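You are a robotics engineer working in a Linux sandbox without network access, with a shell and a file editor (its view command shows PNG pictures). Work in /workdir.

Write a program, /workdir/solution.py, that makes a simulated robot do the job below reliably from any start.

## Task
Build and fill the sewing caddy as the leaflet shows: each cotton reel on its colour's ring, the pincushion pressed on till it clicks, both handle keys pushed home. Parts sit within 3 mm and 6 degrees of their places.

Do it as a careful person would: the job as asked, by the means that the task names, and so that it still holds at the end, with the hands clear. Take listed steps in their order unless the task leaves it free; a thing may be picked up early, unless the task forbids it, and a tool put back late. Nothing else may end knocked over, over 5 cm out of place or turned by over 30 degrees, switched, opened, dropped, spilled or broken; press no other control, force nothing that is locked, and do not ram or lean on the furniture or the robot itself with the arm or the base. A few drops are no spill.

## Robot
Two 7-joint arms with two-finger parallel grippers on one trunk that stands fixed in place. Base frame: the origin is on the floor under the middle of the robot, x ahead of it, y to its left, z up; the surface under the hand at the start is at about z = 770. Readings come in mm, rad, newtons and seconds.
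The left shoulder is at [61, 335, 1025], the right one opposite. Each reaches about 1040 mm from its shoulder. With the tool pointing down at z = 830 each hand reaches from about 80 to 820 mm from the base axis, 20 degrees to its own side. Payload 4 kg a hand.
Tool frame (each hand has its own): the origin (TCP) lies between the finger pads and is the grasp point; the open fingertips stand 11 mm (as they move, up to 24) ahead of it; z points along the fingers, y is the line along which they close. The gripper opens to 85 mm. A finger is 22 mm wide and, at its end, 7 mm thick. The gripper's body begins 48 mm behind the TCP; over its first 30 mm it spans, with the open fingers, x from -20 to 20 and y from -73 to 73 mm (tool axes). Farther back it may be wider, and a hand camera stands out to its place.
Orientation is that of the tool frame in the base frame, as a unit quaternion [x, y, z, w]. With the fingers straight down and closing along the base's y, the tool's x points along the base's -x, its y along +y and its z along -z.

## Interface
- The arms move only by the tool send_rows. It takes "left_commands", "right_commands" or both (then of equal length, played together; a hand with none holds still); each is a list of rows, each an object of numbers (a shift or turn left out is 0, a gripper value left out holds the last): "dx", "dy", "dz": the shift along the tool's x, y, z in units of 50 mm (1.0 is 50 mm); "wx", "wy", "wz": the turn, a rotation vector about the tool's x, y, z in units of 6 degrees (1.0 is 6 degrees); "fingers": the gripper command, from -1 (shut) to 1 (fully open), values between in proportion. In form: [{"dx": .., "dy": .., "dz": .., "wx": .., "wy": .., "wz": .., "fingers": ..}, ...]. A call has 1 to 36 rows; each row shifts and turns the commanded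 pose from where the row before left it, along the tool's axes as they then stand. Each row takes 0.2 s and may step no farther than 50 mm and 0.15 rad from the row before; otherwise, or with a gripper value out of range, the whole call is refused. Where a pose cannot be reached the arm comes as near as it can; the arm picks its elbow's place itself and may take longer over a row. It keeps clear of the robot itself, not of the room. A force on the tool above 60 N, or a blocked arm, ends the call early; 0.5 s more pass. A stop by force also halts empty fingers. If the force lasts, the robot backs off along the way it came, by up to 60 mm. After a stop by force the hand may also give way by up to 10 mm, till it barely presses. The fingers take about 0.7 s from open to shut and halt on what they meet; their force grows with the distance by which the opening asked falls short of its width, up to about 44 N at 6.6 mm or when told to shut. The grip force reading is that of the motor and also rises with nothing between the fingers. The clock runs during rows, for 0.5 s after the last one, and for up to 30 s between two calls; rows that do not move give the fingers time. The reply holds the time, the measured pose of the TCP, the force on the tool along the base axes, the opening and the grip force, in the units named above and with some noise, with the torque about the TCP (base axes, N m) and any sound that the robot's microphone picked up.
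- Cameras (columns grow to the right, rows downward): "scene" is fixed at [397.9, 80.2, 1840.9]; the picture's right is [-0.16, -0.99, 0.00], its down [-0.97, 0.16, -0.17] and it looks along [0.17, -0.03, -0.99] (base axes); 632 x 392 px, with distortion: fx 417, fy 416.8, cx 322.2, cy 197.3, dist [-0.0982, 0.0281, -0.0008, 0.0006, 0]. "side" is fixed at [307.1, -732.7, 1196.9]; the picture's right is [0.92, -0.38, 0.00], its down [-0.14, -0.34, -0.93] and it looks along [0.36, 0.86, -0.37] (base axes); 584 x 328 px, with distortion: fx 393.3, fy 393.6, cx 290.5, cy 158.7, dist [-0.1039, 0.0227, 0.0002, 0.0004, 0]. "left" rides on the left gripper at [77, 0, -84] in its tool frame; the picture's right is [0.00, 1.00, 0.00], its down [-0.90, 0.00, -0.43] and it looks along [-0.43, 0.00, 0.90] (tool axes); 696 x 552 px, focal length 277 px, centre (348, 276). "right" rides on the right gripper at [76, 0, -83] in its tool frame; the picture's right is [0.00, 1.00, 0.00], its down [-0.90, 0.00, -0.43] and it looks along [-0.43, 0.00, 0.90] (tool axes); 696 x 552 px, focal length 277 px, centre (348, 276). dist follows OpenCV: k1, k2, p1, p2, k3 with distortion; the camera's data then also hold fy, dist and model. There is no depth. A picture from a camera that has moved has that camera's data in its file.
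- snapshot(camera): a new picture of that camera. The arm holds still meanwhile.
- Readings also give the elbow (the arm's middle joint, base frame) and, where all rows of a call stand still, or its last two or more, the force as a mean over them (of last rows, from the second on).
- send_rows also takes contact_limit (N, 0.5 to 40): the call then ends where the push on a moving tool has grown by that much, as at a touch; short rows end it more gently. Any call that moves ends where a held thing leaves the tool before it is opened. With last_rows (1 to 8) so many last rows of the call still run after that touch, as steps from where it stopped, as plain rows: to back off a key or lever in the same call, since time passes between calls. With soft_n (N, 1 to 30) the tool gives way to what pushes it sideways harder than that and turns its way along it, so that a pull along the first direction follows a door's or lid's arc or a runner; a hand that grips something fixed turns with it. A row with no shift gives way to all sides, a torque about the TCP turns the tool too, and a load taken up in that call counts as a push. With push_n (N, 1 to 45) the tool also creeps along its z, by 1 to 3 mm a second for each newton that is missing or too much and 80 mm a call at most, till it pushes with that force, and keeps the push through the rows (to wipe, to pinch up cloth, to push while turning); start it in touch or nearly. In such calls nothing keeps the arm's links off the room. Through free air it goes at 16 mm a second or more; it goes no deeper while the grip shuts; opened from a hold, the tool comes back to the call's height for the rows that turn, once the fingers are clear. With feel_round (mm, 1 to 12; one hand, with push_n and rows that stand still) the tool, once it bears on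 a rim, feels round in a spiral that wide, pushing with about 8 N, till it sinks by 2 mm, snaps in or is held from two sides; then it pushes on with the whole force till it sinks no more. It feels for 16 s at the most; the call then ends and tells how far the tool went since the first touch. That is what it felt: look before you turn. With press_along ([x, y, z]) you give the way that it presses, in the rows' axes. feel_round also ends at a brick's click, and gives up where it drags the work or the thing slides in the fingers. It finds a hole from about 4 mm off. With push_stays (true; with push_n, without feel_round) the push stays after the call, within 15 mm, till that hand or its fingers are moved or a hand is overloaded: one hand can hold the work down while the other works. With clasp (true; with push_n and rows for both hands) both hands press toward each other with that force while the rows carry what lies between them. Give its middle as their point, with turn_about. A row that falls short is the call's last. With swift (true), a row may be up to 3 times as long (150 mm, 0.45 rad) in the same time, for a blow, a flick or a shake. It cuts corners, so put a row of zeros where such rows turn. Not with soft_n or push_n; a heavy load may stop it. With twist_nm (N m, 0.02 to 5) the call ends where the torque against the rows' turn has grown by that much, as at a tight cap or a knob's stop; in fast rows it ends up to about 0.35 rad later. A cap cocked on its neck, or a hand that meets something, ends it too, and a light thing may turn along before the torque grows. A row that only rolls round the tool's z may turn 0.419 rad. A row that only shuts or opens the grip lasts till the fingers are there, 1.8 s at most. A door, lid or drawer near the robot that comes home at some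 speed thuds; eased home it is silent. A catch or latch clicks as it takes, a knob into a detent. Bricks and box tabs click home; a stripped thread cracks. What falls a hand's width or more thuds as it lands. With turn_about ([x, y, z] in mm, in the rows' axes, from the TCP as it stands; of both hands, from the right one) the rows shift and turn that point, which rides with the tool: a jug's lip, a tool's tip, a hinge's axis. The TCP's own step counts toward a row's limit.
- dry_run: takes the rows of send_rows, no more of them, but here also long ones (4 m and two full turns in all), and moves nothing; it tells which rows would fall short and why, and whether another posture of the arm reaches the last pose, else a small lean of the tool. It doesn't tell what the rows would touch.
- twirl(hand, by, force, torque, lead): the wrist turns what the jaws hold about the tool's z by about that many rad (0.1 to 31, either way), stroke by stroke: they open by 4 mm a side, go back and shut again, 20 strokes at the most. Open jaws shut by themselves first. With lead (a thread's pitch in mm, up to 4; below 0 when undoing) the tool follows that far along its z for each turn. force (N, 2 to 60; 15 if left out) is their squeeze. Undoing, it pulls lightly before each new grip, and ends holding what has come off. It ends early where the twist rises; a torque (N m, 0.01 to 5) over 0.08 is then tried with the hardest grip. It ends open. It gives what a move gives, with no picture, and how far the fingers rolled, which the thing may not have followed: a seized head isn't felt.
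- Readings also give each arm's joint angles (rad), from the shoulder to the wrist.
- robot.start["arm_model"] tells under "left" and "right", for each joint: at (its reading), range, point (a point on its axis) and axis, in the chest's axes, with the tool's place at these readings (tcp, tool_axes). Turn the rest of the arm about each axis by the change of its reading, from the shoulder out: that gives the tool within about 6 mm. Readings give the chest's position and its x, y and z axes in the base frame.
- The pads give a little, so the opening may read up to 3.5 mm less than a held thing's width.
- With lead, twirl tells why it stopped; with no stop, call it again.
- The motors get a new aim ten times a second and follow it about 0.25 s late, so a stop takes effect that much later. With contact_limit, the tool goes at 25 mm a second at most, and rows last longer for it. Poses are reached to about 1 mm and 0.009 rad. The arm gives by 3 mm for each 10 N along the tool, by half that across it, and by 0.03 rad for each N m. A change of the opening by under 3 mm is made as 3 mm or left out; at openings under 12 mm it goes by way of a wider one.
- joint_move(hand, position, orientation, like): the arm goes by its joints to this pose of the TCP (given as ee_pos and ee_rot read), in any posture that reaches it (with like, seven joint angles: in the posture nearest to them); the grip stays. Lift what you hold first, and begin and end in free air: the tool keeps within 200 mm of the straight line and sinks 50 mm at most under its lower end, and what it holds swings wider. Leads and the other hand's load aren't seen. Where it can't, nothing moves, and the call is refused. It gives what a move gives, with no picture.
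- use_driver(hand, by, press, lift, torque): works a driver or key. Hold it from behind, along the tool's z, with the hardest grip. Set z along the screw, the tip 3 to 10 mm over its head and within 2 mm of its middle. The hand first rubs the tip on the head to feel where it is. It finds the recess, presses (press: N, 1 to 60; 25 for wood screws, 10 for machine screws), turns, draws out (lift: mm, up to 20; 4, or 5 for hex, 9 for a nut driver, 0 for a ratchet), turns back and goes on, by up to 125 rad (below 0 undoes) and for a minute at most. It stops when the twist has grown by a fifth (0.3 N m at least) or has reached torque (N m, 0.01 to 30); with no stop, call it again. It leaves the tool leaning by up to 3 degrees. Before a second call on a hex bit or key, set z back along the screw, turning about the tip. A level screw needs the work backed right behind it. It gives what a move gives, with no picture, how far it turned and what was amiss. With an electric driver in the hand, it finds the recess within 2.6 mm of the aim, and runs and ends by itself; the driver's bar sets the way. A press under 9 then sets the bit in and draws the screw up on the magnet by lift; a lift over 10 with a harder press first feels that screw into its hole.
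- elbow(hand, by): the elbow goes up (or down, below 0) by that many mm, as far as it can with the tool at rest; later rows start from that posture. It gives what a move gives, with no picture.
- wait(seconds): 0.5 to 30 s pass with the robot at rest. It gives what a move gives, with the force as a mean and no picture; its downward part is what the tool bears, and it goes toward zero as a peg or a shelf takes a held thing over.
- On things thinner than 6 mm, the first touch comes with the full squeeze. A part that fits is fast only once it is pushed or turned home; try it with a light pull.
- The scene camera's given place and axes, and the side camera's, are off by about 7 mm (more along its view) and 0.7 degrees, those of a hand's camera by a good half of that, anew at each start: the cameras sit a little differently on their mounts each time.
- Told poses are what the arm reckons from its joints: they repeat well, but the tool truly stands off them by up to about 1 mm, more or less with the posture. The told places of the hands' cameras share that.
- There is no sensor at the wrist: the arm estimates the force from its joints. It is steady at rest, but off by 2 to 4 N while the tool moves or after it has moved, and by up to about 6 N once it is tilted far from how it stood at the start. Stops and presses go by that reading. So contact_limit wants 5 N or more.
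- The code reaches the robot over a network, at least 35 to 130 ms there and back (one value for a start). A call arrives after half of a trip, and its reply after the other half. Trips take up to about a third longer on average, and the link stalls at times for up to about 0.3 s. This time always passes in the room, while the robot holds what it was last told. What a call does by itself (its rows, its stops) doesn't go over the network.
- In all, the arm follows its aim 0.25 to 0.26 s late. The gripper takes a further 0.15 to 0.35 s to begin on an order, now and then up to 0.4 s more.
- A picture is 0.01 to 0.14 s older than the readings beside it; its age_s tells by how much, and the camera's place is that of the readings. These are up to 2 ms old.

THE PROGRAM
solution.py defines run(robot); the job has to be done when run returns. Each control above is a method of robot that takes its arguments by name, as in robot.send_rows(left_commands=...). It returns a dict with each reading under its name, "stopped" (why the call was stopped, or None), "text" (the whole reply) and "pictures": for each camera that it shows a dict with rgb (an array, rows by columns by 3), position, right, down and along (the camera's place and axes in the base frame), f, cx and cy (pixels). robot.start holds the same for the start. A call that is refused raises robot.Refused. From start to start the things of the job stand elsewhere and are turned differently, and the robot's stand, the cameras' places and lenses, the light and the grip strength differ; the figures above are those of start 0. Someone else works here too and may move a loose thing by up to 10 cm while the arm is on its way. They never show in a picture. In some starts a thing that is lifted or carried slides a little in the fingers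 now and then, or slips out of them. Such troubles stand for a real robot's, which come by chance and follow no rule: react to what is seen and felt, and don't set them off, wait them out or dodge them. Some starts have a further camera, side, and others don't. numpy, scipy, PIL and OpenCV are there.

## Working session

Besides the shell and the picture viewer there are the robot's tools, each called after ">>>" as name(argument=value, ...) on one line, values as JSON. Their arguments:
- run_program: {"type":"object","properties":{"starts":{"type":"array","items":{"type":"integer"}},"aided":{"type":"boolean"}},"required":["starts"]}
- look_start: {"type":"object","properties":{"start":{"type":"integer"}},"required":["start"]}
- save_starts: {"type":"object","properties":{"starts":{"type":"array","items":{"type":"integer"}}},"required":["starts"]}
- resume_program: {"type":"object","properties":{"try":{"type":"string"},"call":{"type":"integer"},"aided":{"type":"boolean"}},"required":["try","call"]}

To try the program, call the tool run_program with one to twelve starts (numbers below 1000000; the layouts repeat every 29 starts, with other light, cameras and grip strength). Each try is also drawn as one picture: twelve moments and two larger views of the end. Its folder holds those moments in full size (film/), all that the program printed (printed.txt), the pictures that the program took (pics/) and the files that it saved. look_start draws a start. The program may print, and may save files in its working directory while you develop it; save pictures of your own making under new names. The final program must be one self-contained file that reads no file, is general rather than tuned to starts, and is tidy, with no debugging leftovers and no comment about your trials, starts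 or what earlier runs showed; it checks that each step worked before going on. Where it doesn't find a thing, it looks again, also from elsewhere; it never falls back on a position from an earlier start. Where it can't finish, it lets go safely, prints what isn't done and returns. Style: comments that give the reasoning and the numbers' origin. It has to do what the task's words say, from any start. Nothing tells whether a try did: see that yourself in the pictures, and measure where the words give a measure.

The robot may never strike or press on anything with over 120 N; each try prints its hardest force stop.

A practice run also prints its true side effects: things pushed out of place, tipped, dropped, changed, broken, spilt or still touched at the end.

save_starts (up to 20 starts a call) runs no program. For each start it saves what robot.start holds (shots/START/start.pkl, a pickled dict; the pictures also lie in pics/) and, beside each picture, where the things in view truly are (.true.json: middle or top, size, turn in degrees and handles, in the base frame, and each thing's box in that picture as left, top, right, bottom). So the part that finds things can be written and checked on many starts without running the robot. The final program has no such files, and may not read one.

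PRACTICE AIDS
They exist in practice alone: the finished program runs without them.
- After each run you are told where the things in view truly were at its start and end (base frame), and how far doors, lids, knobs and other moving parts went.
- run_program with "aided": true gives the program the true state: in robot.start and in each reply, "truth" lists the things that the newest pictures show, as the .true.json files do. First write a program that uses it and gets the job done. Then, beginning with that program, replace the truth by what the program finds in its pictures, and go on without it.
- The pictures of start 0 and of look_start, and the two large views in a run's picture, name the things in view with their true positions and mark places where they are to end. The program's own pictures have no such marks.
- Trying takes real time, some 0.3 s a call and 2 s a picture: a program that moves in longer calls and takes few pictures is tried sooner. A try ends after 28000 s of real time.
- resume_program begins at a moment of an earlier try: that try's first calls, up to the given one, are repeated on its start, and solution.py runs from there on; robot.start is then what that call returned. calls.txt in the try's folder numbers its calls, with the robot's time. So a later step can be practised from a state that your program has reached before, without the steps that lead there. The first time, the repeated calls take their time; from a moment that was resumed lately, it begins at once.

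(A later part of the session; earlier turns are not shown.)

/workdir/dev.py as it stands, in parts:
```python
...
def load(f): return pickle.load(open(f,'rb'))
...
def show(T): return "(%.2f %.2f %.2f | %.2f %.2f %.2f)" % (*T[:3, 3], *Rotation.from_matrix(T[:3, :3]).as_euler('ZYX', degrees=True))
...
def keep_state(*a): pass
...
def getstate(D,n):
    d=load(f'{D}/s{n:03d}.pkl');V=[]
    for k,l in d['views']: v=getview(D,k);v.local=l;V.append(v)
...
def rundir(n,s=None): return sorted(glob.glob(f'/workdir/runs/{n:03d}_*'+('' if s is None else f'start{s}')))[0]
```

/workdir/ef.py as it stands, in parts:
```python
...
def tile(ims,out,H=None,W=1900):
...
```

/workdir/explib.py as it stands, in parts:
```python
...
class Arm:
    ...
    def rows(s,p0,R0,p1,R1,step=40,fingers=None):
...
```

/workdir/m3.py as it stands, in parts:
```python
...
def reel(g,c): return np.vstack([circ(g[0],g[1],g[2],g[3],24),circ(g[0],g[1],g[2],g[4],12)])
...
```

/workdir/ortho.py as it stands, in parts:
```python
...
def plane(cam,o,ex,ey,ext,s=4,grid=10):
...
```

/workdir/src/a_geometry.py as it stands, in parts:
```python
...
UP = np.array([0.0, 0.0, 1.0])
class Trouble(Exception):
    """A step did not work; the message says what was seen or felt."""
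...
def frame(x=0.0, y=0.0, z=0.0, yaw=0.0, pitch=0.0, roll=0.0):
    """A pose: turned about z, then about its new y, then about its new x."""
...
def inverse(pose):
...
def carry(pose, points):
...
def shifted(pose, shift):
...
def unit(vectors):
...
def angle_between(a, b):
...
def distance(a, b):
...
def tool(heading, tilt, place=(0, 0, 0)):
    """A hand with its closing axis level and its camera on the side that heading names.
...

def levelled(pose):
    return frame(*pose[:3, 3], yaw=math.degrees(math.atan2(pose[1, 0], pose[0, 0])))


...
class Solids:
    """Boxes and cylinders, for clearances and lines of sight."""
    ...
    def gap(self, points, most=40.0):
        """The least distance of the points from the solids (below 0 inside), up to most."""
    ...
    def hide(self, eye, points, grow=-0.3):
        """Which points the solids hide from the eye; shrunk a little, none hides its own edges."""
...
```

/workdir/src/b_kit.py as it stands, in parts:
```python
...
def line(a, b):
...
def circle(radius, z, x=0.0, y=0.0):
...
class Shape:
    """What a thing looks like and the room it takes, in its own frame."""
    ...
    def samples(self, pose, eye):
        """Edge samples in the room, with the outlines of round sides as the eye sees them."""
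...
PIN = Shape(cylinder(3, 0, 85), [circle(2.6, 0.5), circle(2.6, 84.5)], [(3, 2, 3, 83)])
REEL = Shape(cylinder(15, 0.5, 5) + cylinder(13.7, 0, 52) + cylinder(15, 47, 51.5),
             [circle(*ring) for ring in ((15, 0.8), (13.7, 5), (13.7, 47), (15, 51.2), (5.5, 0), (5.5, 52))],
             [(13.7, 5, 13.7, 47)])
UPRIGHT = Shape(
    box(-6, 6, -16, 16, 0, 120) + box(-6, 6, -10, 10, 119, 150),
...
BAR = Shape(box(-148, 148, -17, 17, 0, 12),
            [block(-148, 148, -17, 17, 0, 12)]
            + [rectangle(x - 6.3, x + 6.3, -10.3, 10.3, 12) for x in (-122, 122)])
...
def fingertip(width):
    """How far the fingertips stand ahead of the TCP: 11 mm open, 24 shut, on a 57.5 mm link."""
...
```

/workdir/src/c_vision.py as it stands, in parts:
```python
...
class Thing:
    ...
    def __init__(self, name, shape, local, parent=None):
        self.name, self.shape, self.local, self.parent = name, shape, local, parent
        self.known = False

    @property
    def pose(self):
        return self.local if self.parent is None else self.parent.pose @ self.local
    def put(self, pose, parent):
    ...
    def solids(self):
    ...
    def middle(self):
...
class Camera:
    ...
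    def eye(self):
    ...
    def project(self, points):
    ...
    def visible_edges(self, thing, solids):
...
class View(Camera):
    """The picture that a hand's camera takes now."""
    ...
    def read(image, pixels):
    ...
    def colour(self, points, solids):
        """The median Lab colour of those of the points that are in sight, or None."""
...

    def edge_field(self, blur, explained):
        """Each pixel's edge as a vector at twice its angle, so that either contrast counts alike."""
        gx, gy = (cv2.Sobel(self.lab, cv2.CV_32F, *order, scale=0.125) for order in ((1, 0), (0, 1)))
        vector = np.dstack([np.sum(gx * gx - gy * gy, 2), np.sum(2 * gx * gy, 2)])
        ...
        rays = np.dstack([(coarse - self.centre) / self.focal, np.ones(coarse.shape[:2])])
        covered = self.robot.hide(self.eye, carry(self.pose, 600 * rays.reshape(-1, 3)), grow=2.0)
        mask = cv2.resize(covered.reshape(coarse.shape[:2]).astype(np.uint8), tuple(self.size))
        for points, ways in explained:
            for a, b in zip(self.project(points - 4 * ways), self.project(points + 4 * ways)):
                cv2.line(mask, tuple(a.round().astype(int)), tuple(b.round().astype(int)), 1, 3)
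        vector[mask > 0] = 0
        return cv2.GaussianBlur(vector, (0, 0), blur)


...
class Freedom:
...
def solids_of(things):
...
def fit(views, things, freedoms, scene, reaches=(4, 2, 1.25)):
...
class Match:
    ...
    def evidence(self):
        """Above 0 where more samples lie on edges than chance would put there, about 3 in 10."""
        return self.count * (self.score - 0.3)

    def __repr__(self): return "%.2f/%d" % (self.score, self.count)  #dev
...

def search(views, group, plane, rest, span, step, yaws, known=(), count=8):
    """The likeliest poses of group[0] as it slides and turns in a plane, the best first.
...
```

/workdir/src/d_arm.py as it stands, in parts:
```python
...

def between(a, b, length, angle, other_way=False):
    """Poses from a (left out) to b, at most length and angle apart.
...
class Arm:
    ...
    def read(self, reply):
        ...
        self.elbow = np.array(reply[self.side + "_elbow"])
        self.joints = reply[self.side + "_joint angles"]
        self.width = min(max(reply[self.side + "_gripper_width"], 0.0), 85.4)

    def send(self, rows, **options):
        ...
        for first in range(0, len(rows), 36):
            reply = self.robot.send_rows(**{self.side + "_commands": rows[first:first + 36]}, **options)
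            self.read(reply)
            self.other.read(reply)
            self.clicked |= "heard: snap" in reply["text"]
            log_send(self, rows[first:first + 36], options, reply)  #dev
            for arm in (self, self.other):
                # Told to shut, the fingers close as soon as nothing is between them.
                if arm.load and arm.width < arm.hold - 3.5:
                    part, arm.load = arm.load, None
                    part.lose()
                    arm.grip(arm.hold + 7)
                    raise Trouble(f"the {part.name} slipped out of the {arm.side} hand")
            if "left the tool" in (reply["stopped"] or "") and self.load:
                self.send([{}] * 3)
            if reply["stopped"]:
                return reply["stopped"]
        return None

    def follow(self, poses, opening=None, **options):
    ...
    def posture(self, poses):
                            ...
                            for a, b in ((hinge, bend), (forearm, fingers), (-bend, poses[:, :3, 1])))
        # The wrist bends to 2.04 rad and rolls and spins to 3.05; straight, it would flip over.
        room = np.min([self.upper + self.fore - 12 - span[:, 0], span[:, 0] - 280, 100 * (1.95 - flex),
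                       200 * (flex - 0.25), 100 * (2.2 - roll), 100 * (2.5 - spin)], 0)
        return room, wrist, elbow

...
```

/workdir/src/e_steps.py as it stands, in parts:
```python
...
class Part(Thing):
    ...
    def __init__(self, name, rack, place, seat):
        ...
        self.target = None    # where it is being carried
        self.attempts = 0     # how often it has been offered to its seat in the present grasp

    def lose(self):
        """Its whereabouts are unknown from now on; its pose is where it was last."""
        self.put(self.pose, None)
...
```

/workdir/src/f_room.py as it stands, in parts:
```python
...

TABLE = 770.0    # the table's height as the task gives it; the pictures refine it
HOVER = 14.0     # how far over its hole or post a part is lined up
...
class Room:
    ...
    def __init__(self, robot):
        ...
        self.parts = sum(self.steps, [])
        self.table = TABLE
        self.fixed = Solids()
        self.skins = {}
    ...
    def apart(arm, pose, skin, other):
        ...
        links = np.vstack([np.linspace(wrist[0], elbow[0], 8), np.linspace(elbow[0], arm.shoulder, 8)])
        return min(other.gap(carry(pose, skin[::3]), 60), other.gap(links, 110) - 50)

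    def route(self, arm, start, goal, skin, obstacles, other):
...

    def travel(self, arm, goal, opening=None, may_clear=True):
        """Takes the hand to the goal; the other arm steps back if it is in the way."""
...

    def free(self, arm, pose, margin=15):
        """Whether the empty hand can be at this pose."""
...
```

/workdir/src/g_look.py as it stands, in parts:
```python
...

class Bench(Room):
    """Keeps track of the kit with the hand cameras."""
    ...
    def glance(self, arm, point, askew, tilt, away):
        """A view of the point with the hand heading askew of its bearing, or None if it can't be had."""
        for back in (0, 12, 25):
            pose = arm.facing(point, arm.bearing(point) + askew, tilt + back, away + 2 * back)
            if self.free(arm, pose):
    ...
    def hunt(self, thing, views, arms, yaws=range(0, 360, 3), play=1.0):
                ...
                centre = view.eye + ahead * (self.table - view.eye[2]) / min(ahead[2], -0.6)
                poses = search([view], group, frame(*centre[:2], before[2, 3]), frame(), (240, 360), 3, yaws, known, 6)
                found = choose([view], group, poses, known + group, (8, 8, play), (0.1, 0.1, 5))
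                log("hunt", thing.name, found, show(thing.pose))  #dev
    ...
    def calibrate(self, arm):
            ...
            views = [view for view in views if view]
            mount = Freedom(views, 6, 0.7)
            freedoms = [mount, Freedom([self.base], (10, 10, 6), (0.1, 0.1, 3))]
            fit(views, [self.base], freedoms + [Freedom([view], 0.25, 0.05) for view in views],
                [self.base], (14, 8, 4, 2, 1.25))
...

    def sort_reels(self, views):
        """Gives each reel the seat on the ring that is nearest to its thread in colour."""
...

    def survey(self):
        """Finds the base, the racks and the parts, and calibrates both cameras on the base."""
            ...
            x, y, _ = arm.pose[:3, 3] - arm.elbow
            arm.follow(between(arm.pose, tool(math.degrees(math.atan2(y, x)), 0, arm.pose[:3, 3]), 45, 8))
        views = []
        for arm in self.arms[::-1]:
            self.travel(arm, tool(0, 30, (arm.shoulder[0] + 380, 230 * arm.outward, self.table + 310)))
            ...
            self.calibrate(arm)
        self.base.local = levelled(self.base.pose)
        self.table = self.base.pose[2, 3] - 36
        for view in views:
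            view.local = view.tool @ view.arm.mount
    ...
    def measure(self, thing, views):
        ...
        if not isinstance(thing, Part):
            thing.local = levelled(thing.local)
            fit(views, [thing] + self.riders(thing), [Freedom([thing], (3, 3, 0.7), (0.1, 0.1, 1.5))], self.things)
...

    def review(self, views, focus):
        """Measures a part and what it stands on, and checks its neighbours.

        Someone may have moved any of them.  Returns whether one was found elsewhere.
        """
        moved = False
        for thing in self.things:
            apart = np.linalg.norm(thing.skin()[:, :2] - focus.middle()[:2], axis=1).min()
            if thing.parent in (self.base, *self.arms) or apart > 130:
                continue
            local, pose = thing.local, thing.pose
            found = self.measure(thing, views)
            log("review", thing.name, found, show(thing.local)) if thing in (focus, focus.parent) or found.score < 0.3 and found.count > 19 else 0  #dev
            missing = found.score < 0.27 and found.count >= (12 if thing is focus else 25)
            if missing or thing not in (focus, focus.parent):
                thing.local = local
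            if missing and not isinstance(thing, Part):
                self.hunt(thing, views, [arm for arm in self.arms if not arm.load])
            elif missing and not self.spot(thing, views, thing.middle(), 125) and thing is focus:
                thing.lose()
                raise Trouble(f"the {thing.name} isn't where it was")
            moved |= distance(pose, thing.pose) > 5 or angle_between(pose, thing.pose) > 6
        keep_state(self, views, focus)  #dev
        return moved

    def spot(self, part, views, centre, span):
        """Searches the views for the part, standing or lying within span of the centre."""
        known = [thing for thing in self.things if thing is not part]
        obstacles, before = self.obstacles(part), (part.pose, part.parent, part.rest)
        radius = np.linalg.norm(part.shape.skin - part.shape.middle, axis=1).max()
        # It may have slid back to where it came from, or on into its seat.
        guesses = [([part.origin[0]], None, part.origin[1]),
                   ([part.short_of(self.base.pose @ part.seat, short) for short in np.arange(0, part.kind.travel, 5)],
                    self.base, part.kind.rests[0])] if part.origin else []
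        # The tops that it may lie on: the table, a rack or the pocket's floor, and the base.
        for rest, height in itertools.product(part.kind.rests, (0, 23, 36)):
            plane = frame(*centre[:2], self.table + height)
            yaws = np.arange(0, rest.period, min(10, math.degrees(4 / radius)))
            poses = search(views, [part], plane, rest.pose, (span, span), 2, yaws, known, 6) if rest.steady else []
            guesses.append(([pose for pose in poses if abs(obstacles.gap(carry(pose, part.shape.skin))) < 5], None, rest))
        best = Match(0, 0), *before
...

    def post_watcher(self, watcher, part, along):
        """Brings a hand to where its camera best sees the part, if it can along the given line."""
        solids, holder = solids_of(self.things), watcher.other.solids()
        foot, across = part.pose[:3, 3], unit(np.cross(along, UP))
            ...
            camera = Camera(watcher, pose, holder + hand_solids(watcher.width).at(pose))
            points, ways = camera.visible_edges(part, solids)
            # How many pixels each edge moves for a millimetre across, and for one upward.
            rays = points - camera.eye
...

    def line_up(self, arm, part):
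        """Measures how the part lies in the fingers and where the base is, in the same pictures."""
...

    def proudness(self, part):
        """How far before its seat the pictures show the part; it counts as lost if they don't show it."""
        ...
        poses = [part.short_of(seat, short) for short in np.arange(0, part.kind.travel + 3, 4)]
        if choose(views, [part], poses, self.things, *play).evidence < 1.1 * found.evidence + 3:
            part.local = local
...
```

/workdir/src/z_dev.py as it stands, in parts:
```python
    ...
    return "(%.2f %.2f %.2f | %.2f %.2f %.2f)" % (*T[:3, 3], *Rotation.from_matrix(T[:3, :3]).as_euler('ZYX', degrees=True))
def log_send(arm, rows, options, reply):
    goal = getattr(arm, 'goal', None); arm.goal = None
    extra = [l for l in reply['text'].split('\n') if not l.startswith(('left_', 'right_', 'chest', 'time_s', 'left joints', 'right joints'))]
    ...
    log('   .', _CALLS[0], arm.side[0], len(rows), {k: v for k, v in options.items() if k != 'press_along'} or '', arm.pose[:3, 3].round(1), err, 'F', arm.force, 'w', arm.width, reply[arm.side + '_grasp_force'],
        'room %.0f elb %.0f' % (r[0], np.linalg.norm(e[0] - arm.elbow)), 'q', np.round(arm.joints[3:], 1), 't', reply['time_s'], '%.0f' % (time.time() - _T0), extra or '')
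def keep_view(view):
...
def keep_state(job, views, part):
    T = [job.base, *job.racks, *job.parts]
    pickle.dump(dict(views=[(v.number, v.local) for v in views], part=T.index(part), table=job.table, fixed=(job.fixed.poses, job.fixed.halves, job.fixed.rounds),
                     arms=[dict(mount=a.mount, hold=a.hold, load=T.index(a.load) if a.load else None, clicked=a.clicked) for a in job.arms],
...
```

```bash
cd /workdir; cp -r src tmp/src_013; python - <<'E'
import re
def sub(f,a,b,n=1):
    s=open('src/'+f).read(); assert s.count(a)>=1,(f,a); 
    assert n==0 or s.count(a)==n,(f,a,s.count(a))
    open('src/'+f,'w').write(s.replace(a,b))
# ---- vision
sub('c_vision.py','''    def edge_field(self, blur, explained):
        """Each pixel's edge as a vector at twice its angle, so that either contrast counts alike."""
''','''    def edge_field(self, point, blur, known):
        """Each pixel's edge as a vector at twice its angle, so that either contrast counts alike.

        It is blurred by so many mm at the point.  Left out are the known things' own edges and
        whatever of the robot is nearer than the point.
        """
        depth = carry(inverse(self.pose), point)[2]
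''')
sub('c_vision.py','carry(self.pose, 600 * rays.reshape(-1, 3))','carry(self.pose, depth * rays.reshape(-1, 3))')
sub('c_vision.py','''        for points, ways in explained:
''','''        solids = solids_of(known)
        for points, ways in (self.visible_edges(thing, solids) for thing in known):
''')
sub('c_vision.py','''        return cv2.GaussianBlur(vector, (0, 0), blur)
''','''        return cv2.GaussianBlur(vector, (0, 0), max(0.8, blur * self.focal / math.dist(self.eye, point)))

    def agreement(self, edges, points, ways):
        """How far an edge field has edges along these ways at these points, from -1 to 1."""
        pixels = self.project(points)
        vectors = self.read(edges, pixels)
        x, y = np.moveaxis(unit(self.project(points + ways) - pixels), -1, 0)
        return (vectors[..., 0] * (y * y - x * x) - vectors[..., 1] * 2 * x * y).astype(np.float32)
''')
sub('c_vision.py','''        """Above 0 where more samples lie on edges than chance would put there, about 3 in 10."""
        return self.count * (self.score - 0.3)
''','''        """By how many standard deviations the score beats chance, which gives 0.3 +- 0.4 a sample."""
        return math.sqrt(self.count) * (self.score - 0.3) / 0.4
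''')
s=open('src/c_vision.py').read()
i=s.index('def search(')
s=s[:i]+'''def lengthwise(thing):
    """The thing's pose shifted along its length, of which its long edges say nothing."""
    along = np.eye(3)[np.argmax(np.ptp(thing.shape.skin, axis=0))]
    return [thing.pose @ frame(*shift * along) for shift in sorted(range(-21, 22, 3), key=abs)]


def search(fields, group, plane, rest, span, step, yaws, count):
    """The likeliest poses of group[0] as it slides and turns in a plane, the best first.

    The poses tried are plane @ frame(x, y, yaw=yaw) @ rest with x and y within span; the rest of
    the group rides on the first.  The fields are pairs of a view and its edge field.
    """
    thing, before = group[0], group[0].local
    thing.put(plane @ rest, thing.parent)
    radius = max(np.linalg.norm(carry(inverse(plane) @ t.pose, t.shape.skin)[:, :2], axis=1).max() for t in group)
    cells, border = np.ceil(np.array(span) / step).astype(int), math.ceil(radius / step) + 1
    grid = np.stack(np.meshgrid(*[np.arange(-n, n + 1) * step for n in cells + border], 0, indexing="ij"), -1)
    grid = carry(plane, grid[:, :, 0])
    scores = np.zeros((len(yaws), *(2 * cells + 1)), np.float32)
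    for view, edges in fields:
        maps = {}
        for score, yaw in zip(scores, yaws):
            thing.put(plane @ frame(yaw=yaw) @ rest, thing.parent)
            points, ways = map(np.vstack, zip(*[t.shape.samples(t.pose, view.eye) for t in group]))
            shown = np.flatnonzero(~solids_of(group).hide(view.eye, points))
            shown = shown[::len(shown) // 250 + 1]
            places = np.round(carry(inverse(plane), points[shown]) / step).astype(int)
            # One map for each height over the plane and each edge direction; a sample's part in
            # the score of all places is then a shifted copy of its map.
            for (i, j, level), way in zip(places, np.round(3 * ways[shown] @ plane[:3, :3])):
                way = max(tuple(way), tuple(-way))
                if (level, way) not in maps:
                    maps[level, way] = view.agreement(edges, grid + level * step * plane[:3, 2], plane[:3, :3] @ way)
                score += maps[level, way][border + i:, border + j:][:score.shape[0], :score.shape[1]] / len(shown)
    thing.local = before
    poses = []
    for _ in range(count):
        k, i, j = np.unravel_index(np.argmax(scores), scores.shape)
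        poses.append(plane @ frame((i - cells[0]) * step, (j - cells[1]) * step, yaw=yaws[k]) @ rest)
        scores[max(k - 2, 0):k + 3, max(i - 3, 0):i + 4, max(j - 3, 0):j + 4] = -np.inf
    return poses


def lean(fields, thing, middle, eye):
    """The best pose for a thing that looks from the eye as it does now, but needn't lie flat.

    Middle is a level frame in the thing's middle.  The ends of its x axis slide along their
    lines of sight, and the other views tell how far.
    """
    half = np.ptp(carry(inverse(middle), thing.skin())[:, 0]) / 2
    rises = np.arange(-33, 46, 3.0)[:, None]
    near, far = (end + rises * (eye - end) / (eye - end)[2] for end in carry(middle, [(-half, 0, 0), (half, 0, 0)]))
    near, far = np.repeat(near, len(rises), 0), np.tile(far, (len(rises), 1))
    along = unit(far - near)
    across = unit(np.cross(UP, along))
    moves = np.tile(np.eye(4), (len(along), 1, 1))
    moves[:, :3] = np.stack([along, across, np.cross(along, across), (near + far) / 2], -1)
    moves = moves @ inverse(middle)
    turns, scores = moves[:, :3, :3].transpose(0, 2, 1), np.zeros(len(moves))
    for view, edges in fields:
        points, ways = view.visible_edges(thing, thing.solids())
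        if len(points):
            scores += view.agreement(edges, points @ turns + moves[:, None, :3, 3], ways @ turns).sum(1)
    return moves[np.argmax(scores)] @ thing.pose


'''
open('src/c_vision.py','w').write(s)
# ---- arm
sub('d_arm.py','''            reply = self.robot.send_rows(**{self.side + "_commands": rows[first:first + 36]}, **options)
            self.read(reply)
            self.other.read(reply)
            self.clicked |= "heard: snap" in reply["text"]
            log_send(self, rows[first:first + 36], options, reply)  #dev
            for arm in (self, self.other):
                # Told to shut, the fingers close as soon as nothing is between them.
                if arm.load and arm.width < arm.hold - 3.5:
                    part, arm.load = arm.load, None
                    part.lose()
                    arm.grip(arm.hold + 7)
                    raise Trouble(f"the {part.name} slipped out of the {arm.side} hand")
            if "left the tool" in (reply["stopped"] or "") and self.load:
                self.send([{}] * 3)
            if reply["stopped"]:
                return reply["stopped"]
        return None
''','''            self.noted = rows[first:first + 36], options  #dev
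            reply = self.robot.send_rows(**{self.side + "_commands": rows[first:first + 36]}, **options)
            self.heed(reply)
            if "left the tool" in (reply["stopped"] or "") and self.load:
                self.send([{}] * 3)
            if reply["stopped"] or "out of reach" in reply["text"]:
                return reply["stopped"] or OUT_OF_REACH
        return None

    def heed(self, reply):
        """Takes in a reply: both arms' readings, a click, a lost load."""
        self.read(reply)
        self.other.read(reply)
        self.clicked |= "heard: snap" in reply["text"]
        log_send(self, reply)  #dev
        for arm in (self, self.other):
            # Told to shut, the fingers close as soon as nothing is between them.
            if arm.load and arm.width < arm.hold - 3.5:
                part, arm.load = arm.load, None
                part.lose()
                arm.grip(arm.hold + 7)
                raise Trouble(f"the {part.name} slipped out of the {arm.side} hand")

    def raise_elbow(self):
        """Left to itself the elbow wanders, till a joint is at its end; all plans take it to be up."""
        top = self.posture(self.pose)[2][0]
        if math.dist(top, self.elbow) > 70:
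            self.noted = [], {"elbow": round(math.dist(top, self.elbow))}  #dev
            self.heed(self.robot.elbow(hand=self.side, by=max(top[2] - self.elbow[2], 0) + 5))
''')
sub('d_arm.py','''def between(''','''OUT_OF_REACH = "it is out of reach"


def between(''')
sub('d_arm.py','''        # The wrist bends to 2.04 rad and rolls and spins to 3.05; straight, it would flip over.
        room = np.min([self.upper + self.fore - 12 - span[:, 0], span[:, 0] - 280, 100 * (1.95 - flex),
                       200 * (flex - 0.25), 100 * (2.2 - roll), 100 * (2.5 - spin)], 0)
''','''        ahead = np.sum((elbow - self.shoulder) * np.cross(hinge, UP), 1)
        # The wrist bends to 2.04 rad and rolls and spins to 3.05.  A straight wrist or a plumb
        # upper arm lines two joints up, and these may then flip over.
        room = np.min([self.upper + self.fore - 12 - span[:, 0], span[:, 0] - 280, ahead - 15,
                       100 * (1.95 - flex), 200 * (flex - 0.33), 100 * (2.2 - roll), 100 * (2.5 - spin)], 0)
''')
sub('d_arm.py','''        self.joints = reply[self.side + "_joint angles"]
''','''        self.joints = reply[self.side + "_joint angles"]  #dev
''')
# ---- room
sub('f_room.py',"TABLE = 770.0    # the table's height as the task gives it; the pictures refine it","TABLE = 770.0    # the table's height as the task gives it")
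sub('f_room.py','        self.table = TABLE\n','')
for f in ('f_room.py','g_look.py'): sub(f,'self.table','TABLE',0)
sub('f_room.py','''        return min(other.gap(carry(pose, skin[::3]), 60), other.gap(links, 110) - 50)
''','''        # The robot itself keeps its links' axes about 150 mm apart.
        return min(other.gap(carry(pose, skin[::3]), 60), other.gap(links, 140) - 80)
''')
s=open('src/f_room.py').read()
i=s.index('    def travel(');j=s.index('    def free(')
s=s[:i]+'''    def travel(self, arm, goal, opening=None, may_clear=True, tries=2):
        """Takes the hand to the goal; the other arm steps back if it is in the way."""
        skin = self.hand_skin(max(arm.width, opening or 0))
        if opening is not None:
            skin = np.vstack([skin, self.hand_skin(min(arm.width, opening))[::2]])
        if arm.load:
            skin = np.vstack([skin, carry(arm.load.local, arm.load.shape.skin)])
        legs = self.route(arm, arm.pose, goal, skin, self.obstacles(), Solids())
        if legs and not all(self.apart(arm, pose, skin, arm.other.solids()) > 25
                            for a, b, turn in legs for pose in between(a, b, 30, 12, turn)):
            if may_clear:
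                self.withdraw(arm.other)
            legs = self.route(arm, arm.pose, goal, skin, self.obstacles(), arm.other.solids())
        if legs is None:
            arm.balked.append(goal)
            raise Trouble(f"there is no clear way for the {arm.side} hand")
        poses = []
        for a, b, other_way in legs:
            if distance(a, b) > 1 or angle_between(a, b) > 0.2:
                # A row that stands still keeps the arm from cutting the corner.
                poses += between(a, b, 30 if arm.load else 45, 8, other_way) + [b]
        stopped = arm.follow(poses or [goal], opening)
        if stopped and stopped != OUT_OF_REACH:
            raise Trouble(f"the {arm.side} hand was stopped on its way: {stopped}")
        arm.raise_elbow()
        if distance(arm.pose, goal) > 6 or angle_between(arm.pose, goal) > 3:
            if tries == 1:
                arm.balked.append(goal)
                raise Trouble(f"the {arm.side} hand fell short of where it was to go")
            if may_clear:
                self.withdraw(arm.other)
            self.travel(arm, goal, opening, may_clear, tries - 1)

    def withdraw(self, arm):
        """Draws the arm back to its own side, above everything on the table."""
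        goal = tool(12 * arm.outward, 0, arm.shoulder * [1, 1, 0] + (400, 100 * arm.outward, TABLE + 270))
        if distance(arm.pose, goal) > 20:
            self.travel(arm, goal, may_clear=False)

'''+s[j:]
open('src/f_room.py','w').write(s)
E
cat > t9.py <<'E'
from t2 import *
R=setup(0);a=R.arms[0]
print(a.shoulder,a.upper,a.fore,a.wrist)
for T in (tool(12,0,(461,435,1040)),tool(0,15,(431,395,1040)),tool(0,30,(441,230,1080)),a.pose):
    r,w,e=a.posture(T);print(r,w,e)
E
python t9.py; sed -n 1,12p src/g_look.py >/dev/null; ./L 13 35 'line_up|CHECK|FINAL' | cut -c1-250 | sed 's/base ([^)]*)//' | head -50
```

```text
[  59.968  329.824 1024.9  ] 420.8053875848892 314.4614210331717 309.50001615509103
[64.086] [[ 461.   435.  1349.5]] [[ 167.179  357.942 1430.846]]
[-12.651] [[ 350.896  395.    1338.954]] [[  62.26   330.338 1445.699]]
[-67.647] [[ 286.25   230.    1348.035]] [[  11.8    351.073 1442.399]]
[-11.877] [[ 447.   107.8 1356.8]] [[ 180.201  260.851 1422.221]]
50:line_up divider  [0.85/422, 0.87/522] held (-0.26 -0.97 0.03 | 0.87 0.32 0.78)  [0.76/37, 0.75/98]
63:CHECK divider [0.72/55, 0.90/60] (-0.38 -0.07 -0.12 | 0.36 -0.16 0.07)
83:line_up divider  [0.85/411, 0.89/619] held (-0.19 -1.36 0.02 | -0.79 0.31 0.78)  [0.70/36, 0.75/86]
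94:CHECK divider [0.67/53, 0.90/60] (0.09 -0.44 0.03 | 0.24 0.00 -0.01)
114:line_up ribbon spool  [0.83/291, 0.88/622] held (0.25 -0.52 0.97 | 0.00 0.01 0.07)  [0.63/81, 0.66/53]
125:CHECK ribbon spool [0.63/62, 0.69/79] (0.17 0.48 -0.20 | -0.00 0.15 0.11)
144:line_up thimble  [0.88/441, 0.93/583] held (-0.21 0.53 0.82 | -0.68 0.01 0.03)  [0.77/30, 0.74/18]
155:CHECK thimble [0.68/26, 0.72/48] (0.08 0.63 0.07 | 0.00 0.21 -0.19)
175:line_up pincushion  [0.85/422, 0.78/651] held (1.40 -1.21 -0.04 | 2.45 -0.01 -0.02)  [0.65/60, 0.55/52]
190:CHECK pincushion [0.59/38, 0.75/33] (-0.27 0.08 -0.75 | 0.00 0.12 0.06)
212:line_up pin  [0.78/179, 0.85/631] held (0.38 0.14 -0.01 | -0.40 -0.00 -0.01)  [0.00/0, 0.87/24]
223:CHECK pin [0.92/31, 0.82/12] (-0.27 -0.04 -0.00 | 0.00 0.04 -0.02)
241:line_up pin  [0.84/269, 0.85/658] held (0.27 0.07 0.49 | 0.03 0.06 0.19)  [0.68/13, 0.87/24]
252:CHECK pin [0.83/32, 0.69/32] (-0.16 -0.09 0.00 | -0.00 0.21 -0.14)
272:line_up pin  [0.87/383, 0.89/649] held (-0.63 -0.17 0.50 | -0.48 0.07 0.23)  [0.55/12, 0.96/23]
285:CHECK pin [0.76/30, 0.73/32] (-0.27 0.28 -0.00 | 0.00 0.23 0.15)
303:line_up pin  [0.94/457, 0.92/648] held (-0.54 -0.14 0.39 | 0.77 0.06 0.19)  [0.69/10, 0.78/23]
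316:CHECK pin [0.72/31, 0.61/32] (-0.18 -0.43 0.01 | -0.00 -0.18 -0.10)
336:line_up pin  [0.93/493, 0.87/695] held (0.26 0.06 0.53 | 0.43 0.07 0.22)  [0.67/12, 0.80/25]
347:CHECK pin [0.61/32, 0.89/30] (-0.02 0.37 0.00 | 0.00 0.13 0.02)
368:line_up reel  [0.79/203, 0.84/674] held (0.78 -0.40 0.93 | 0.37 -0.02 -0.08)  [0.67/65, 0.84/68]
379:CHECK reel [0.86/77, 0.83/60] (0.45 0.93 -0.07 | -0.00 0.35 -0.43)
399:line_up reel  [0.81/300, 0.84/639] held (1.10 -1.33 1.03 | 0.38 -0.04 -0.14)  [0.77/80, 0.89/78]
411:CHECK reel [0.77/82, 0.83/73] (-0.43 -0.44 0.07 | -0.00 0.53 -0.42)
430:line_up reel  [0.85/423, 0.91/555] held (1.17 -1.43 0.93 | -0.26 0.02 0.06)  [0.75/78, 0.81/56]
442:CHECK reel [0.79/61, 0.74/82] (-0.17 -0.24 -0.25 | -0.00 0.43 -0.69)
460:line_up reel  [0.92/429, 0.93/518] held (0.62 -1.11 0.98 | 0.26 -0.01 -0.07)  [0.72/77, 0.79/68]
471:CHECK reel [0.86/77, 0.65/82] (-0.24 -0.25 -0.09 | -0.00 0.18 -0.17)
489:line_up reel  [0.93/433, 0.93/501] held (0.87 -1.51 0.97 | 0.82 -0.04 -0.22)  [0.71/80, 0.87/77]
502:CHECK reel [0.79/86, 0.80/82] (-0.15 0.67 -0.25 | -0.00 0.36 -0.45)
521:line_up upright  [0.86/340, 0.93/266] held (0.47 0.60 -0.14 | -0.44 -0.04 0.11)  [0.59/100, 0.74/117]
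533:CHECK upright [0.73/174, 0.50/72] (-0.19 -0.02 -0.18 | -0.07 -0.01 -0.00)
553:line_up upright  [0.88/305, 0.80/426] held (0.08 4.20 -0.11 | 0.70 -0.02 -0.16)  [0.58/73, 0.81/109]
565:CHECK upright [0.77/179, 0.47/59] (-0.08 0.17 0.12 | 0.12 0.01 0.12)
586:line_up handle bar  [0.88/161, 0.85/410] held (-1.24 1.67 0.03 | -0.53 0.18 -0.02)  [0.70/64, 0.60/238]
599:CHECK handle bar [0.68/195, 0.78/83] (-0.37 0.11 0.09 | -0.26 -0.07 -0.59)
619:line_up key  [0.89/157, 0.84/343] held (0.53 -1.73 -0.07 | 0.31 -0.09 -0.00)  [0.81/64, 0.60/32]
634:CHECK key [0.78/45, 0.64/94] (-18.65 -1.09 1.49 | 1.11 -0.06 1.04)
649:CHECK key [0.75/60, 0.72/63] (0.10 1.14 -0.66 | -0.11 -0.34 -0.91)
668:line_up key  [0.90/215, 0.89/416] held (0.57 -1.15 0.02 | 0.42 -0.10 0.03)  [0.77/64, 0.83/31]
680:CHECK key [0.73/65, 0.79/68] (-12.74 -0.16 0.03 | 0.21 -0.33 -0.07)
694:CHECK key [0.72/61, 0.72/66] (0.11 -0.17 -1.11 | -0.65 -0.51 -0.08)
702:FINAL [('div', 0.77/75), ('div', 0.79/69), ('rib', 0.65/108), ('thi', 0.61/30), ('pin', 0.70/47), ('pin', 0.46/8), ('pin', 0.44/8), ('pin', 0.48/4), ('pin', 0.48/4), ('pin', 0.54/4), ('ree', 0.43/163), ('ree', 0.69/1
```

```bash
cd /workdir; cat > tmp/ed.py <<'E'
def sub(f,a,b,n=1):
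    s=open('/workdir/src/'+f).read(); assert s.count(a)>=1,(f,a)
    assert n==0 or s.count(a)==n,(f,a,s.count(a))
    open('/workdir/src/'+f,'w').write(s.replace(a,b))
def span(f,a,b,new):
    """replace from marker a up to (not including) marker b"""
    s=open('/workdir/src/'+f).read(); assert s.count(a)==1,(f,a,s.count(a)); i=s.index(a); j=s.index(b,i+1) if b else len(s)
    open('/workdir/src/'+f,'w').write(s[:i]+new+s[j:])
E
cat > tmp/e1.py <<'E'
from ed import *
G='g_look.py'
sub(G,'for back in (0, 12, 25):\n            pose = arm.facing(point, arm.bearing(point) + askew, tilt + back, away + 2 * back)',
      'for more in (0, 12, -12, 25, -25):\n            pose = arm.facing(point, arm.bearing(point) + askew, tilt + more, away + 2 * max(more, 0))')
sub(G,'''                poses = search([view], group, frame(*centre[:2], before[2, 3]), frame(), (240, 360), 3, yaws, known, 6)
''','''                plane = frame(*centre[:2], before[2, 3])
                fields = [(view, view.edge_field(plane[:3, 3], 1.8, known))]
                poses = search(fields, group, plane, frame(), (240, 360), 3, yaws, 6)
''')
sub(G,'''            mount = Freedom(views, 6, 0.7)
            freedoms = [mount, Freedom([self.base], (10, 10, 6), (0.1, 0.1, 3))]
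''','''            # From above, a camera that sits farther back looks much like a base that lies lower.
            mount = Freedom(views, 6, 0.7)
            self.base.local = on_table(self.base)
            freedoms = [mount, Freedom([self.base], (10, 10, 0.5), (0.1, 0.1, 3))]
''')
sub(G,'''class Bench(Room):''','''def on_table(stand):
    """The pose of the base or of a rack, set level on the table."""
    (x, y, _), along = stand.pose[:3, 3], stand.pose[:3, 0]
    return frame(x, y, TABLE - stand.shape.skin[:, 2].min(), math.degrees(math.atan2(along[1], along[0])))


class Bench(Room):''')
span('a_geometry.py','def levelled(','# -----','')
sub(G,'''        self.base.local = levelled(self.base.pose)
        TABLE = self.base.pose[2, 3] - 36
''','')
sub(G,'''            rack.local[2, 3] += TABLE - TABLE
''','')
sub(G,'thing.local = levelled(thing.local)','thing.local = on_table(thing)')
sub(G,'''            arm.follow(between(arm.pose, tool(math.degrees(math.atan2(y, x)), 0, arm.pose[:3, 3]), 45, 8))
''','''            arm.follow(between(arm.pose, tool(math.degrees(math.atan2(y, x)), 0, arm.pose[:3, 3]), 45, 8))
            arm.raise_elbow()
''')
span(G,'    def sort_reels(','    def survey(','''    def tint(self, views, points):
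        """The colour at the points: its hue, which shade leaves alone, as a vector; white has none."""
        found = [view.colour(points, solids_of(self.things)) for view in views]
        found = [lab for lab in found if lab is not None]
        if not found:
            raise Trouble("a colour can't be seen")
        _, a, b = np.median(found, 0)
        return np.array([a, b]) / max(math.hypot(a, b), 25)

    def sort_reels(self, views):
        """Gives each reel the seat on the ring that is nearest to its thread in colour."""
        reels = [part for part in self.parts if part.shape is REEL]
        seats = [reel.seat for reel in reels]
        rings = np.array([self.tint(views, carry(self.base.pose @ seat, RING)) for seat in seats])
        threads = np.array([self.tint(views, carry(reel.pose, THREAD)) for reel in reels])
        unlike = np.linalg.norm(threads[:, None] - rings, axis=2)
        for i, j in zip(*linear_sum_assignment(unlike)):
            reels[i].seat, reels[i].tint = seats[j], threads[i]
        log("colours", unlike[linear_sum_assignment(unlike)], [int(r.seat[0, 3]) for r in reels])  #dev

''')
sub('b_kit.py','''UPRIGHT = Shape(''','''# Where to read the colour of a ring, round a reel's seat, and that of a reel's thread.
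RING, THREAD = circle(16.4, 0)[:, :3], np.vstack([circle(13.8, z)[:, :3] for z in (15, 28)])
UPRIGHT = Shape(''')
span(G,'    def review(','    def post_watcher(','''    def review(self, views, focus):
        """Measures a part and what it stands on, and checks its neighbours.

        Someone may have moved any of them.  Returns whether all are where they were.
        """
        still = True
        for thing in self.things:
            apart = np.linalg.norm(thing.skin()[:, :2] - focus.middle()[:2], axis=1).min()
            if thing.parent in (self.base, *self.arms) or apart > 130 or thing.doubted and thing is not focus:
                continue
            local, pose = thing.local, thing.pose
            found = self.measure(thing, views)
            log("review", thing.name, found, show(thing.local)) if thing in (focus, focus.parent) or found.score < 0.3 and found.count > 19 else 0  #dev
            missing = found.score < 0.27 and found.count >= (12 if thing is focus else 25)
            if missing or thing not in (focus, focus.parent):
                thing.local = local
            if missing:
                keep_state(self, views, thing)  #dev
                if thing is focus:
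                    thing.lose()
                    raise Trouble(f"the {thing.name} isn't where it was")
                if isinstance(thing, Part):
                    thing.doubted = not self.spot(thing, thing.middle(), 290)
                else:
                    self.hunt(thing, views, self.arms)
                return False
            still &= distance(pose, thing.pose) < 5 and angle_between(pose, thing.pose) < 6
        keep_state(self, views, focus)  #dev
        return still

    def top_under(self, point):
        """The height of the base, its pocket's floor, the rack or the table under the point."""
        stands = solids_of([self.base, *self.racks])
        heights = TABLE + np.array([36, 26, 24, 20])
        return next((z for z in heights if stands.gap(np.array([[*point[:2], z - 0.5]])) < 0), TABLE)

    def guesses(self, part, views, point, span):
        """Where the views suggest that a lost part is, as (poses, parent, rest, play)."""
        flat, loose = ((3, 3, 0.4), (0.3, 0.3, 4)), (2, 4)
        known = [thing for thing in self.things if thing is not part]
        fields = [(view, view.edge_field(point, 1.2, known)) for view in views]
        radius = np.linalg.norm(part.shape.skin - part.shape.middle, axis=1).max()
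        if part.origin:
            # It may have slid back to where it came from, or on into its seat.
            yield [part.origin[0]], None, part.origin[1], flat
            seats = [part.short_of(self.base.pose @ part.seat, short) for short in np.arange(0, part.kind.travel, 5)]
            yield seats, self.base, part.kind.rests[0], (1, 1)
        for rest in part.kind.rests:
            part.rest = rest
            yaws = np.arange(0, rest.period, min(10, math.degrees(4 / radius)))
            for height in TABLE + np.array([0, 24, 36]):
                poses = search(fields, [part], frame(*point[:2], height), rest.pose, (span, span), 2, yaws, 8)
                drops = [self.top_under(carry(pose, part.shape.middle)) - height for pose in poses]
                yield [shifted(pose, z * UP) for pose, z in zip(poses, drops) if abs(z) < 5], None, rest, flat
            leaning = []
            for view, edges in fields if rest.period > ROUND else ():
                for pose in search([(view, edges)], [part], frame(*point[:2], TABLE + 30), rest.pose, (span, span), 2, yaws, 3):
                    part.put(pose, None)
                    leaning.append(lean(fields, part, pose @ part.pivot(), view.eye))
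            yield leaning, None, rest, loose

    def recognise(self, part, views, point, span):
        """Takes the best guess that the views bear out; returns whether there is one."""
        obstacles, scene = self.obstacles(part), [thing for thing in self.things if thing is not part] + [part]
        before = part.pose, part.parent, part.rest
        best = 3.0, *before
        for poses, parent, rest, play in self.guesses(part, views, point, span):
            for pose in poses:
                part.rest = rest
                found = choose(views, [part], [pose], scene, *play, part.pivot())
                if found.score > 0.4 and part.shape in (PIN, UPRIGHT, BAR) and not parent:
                    found = choose(views, [part], lengthwise(part), scene, *play, part.pivot())
                # It has to rest on something.  The fewer the assumptions, the less evidence will do.
                tipped = angle_between(frame(), (part.pose @ part.pivot())) if False else 0
                worth = found.evidence + 0.7 * (rest is before[2]) - 0.7 * (play[0] == 2)
                gap = obstacles.gap(part.skin())
                log("   spot", part.name, found, "%.1f" % worth, "gap %.1f" % gap, part.kind.rests.index(rest), play[0], show(part.pose @ part.pivot())) if found.score > 0.42 else 0  #dev
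                if found.score < 0.48 or worth < best[0] or not (parent or part.origin and pose is part.origin[0] or abs(gap) < 3):
                    continue
                if any(distance(part.pose, phantom) < 6 for phantom in part.phantoms):
                    continue
                if part.shape is not REEL or math.dist(self.tint(views, carry(part.pose, THREAD)), part.tint) < 0.55:
                    best = worth, part.pose, parent, rest
        worth, pose, parent, part.rest = best
        part.put(pose, parent)
        log("SPOT", part.name, "%.1f" % worth, match(views, [part], scene), show(part.pose @ part.pivot()), part.kind.rests.index(part.rest))  #dev
        keep_state(self, views, part)  #dev
        return worth > 3

    def spot(self, part, point, away):
        """Looks round the point for the part, from three sides; returns whether it is there."""
        point, views = np.append(point[:2], TABLE + 20), []
        for arm in self.arms[::1 if point[1] > 0 else -1]:
            if len(views) < 2:
                views += filter(None, [self.glance(arm, point, askew, tilt, away) for askew, tilt in ((50, 30), (0, 0), (-50, 30))])
        found = len(views) > 1 and any(self.recognise(part, views, point, span) for span in (120, 240))
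        part.known |= found
        return found

    def seek(self, part):
        """Looks for a lost part where it was last, then all over the table from higher up."""
        last = part.middle()
        places = [np.array([x, y, last[2]]) for x in (440, 700) for y in (-420, -140, 140, 420)]
        places.sort(key=lambda place: math.dist(place, last))
        if not (self.spot(part, last, 290) or any(self.spot(part, place, 370) for place in places)):
            raise Trouble(f"the {part.name} is nowhere to be seen")

''')
sub(G,'''                tipped = angle_between(frame(), (part.pose @ part.pivot())) if False else 0
''','')
sub('c_vision.py','''        self.known = False

''','''        self.known = False
        self.doubted = False    # it wasn't seen where it should be, nor anywhere near

''')
sub('e_steps.py','''        self.attempts = 0     # how often it has been offered to its seat in the present grasp
''','''        self.attempts = 0     # how often it has been offered to its seat in the present grasp
        self.phantoms = []    # poses in which it seemed to be, but the fingers didn't find it
        self.tint = None      # a reel's colour
''')
sub(G,'''    def post_watcher(self, watcher, part, along):
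        """Brings a hand to where its camera best sees the part, if it can along the given line."""
''','''    def post_watcher(self, watcher, part, along, tried=()):
        """Brings a hand to where its camera best sees the part, if it can along the given line.

        It keeps 25 degrees from the directions of the views already tried.
        """
''')
sub(G,'''            points, ways = camera.visible_edges(part, solids)
''','''            if any(unit(foot - camera.eye) @ unit(foot - view.eye) > 0.9 for view in tried):
                continue
            points, ways = camera.visible_edges(part, solids)
''')
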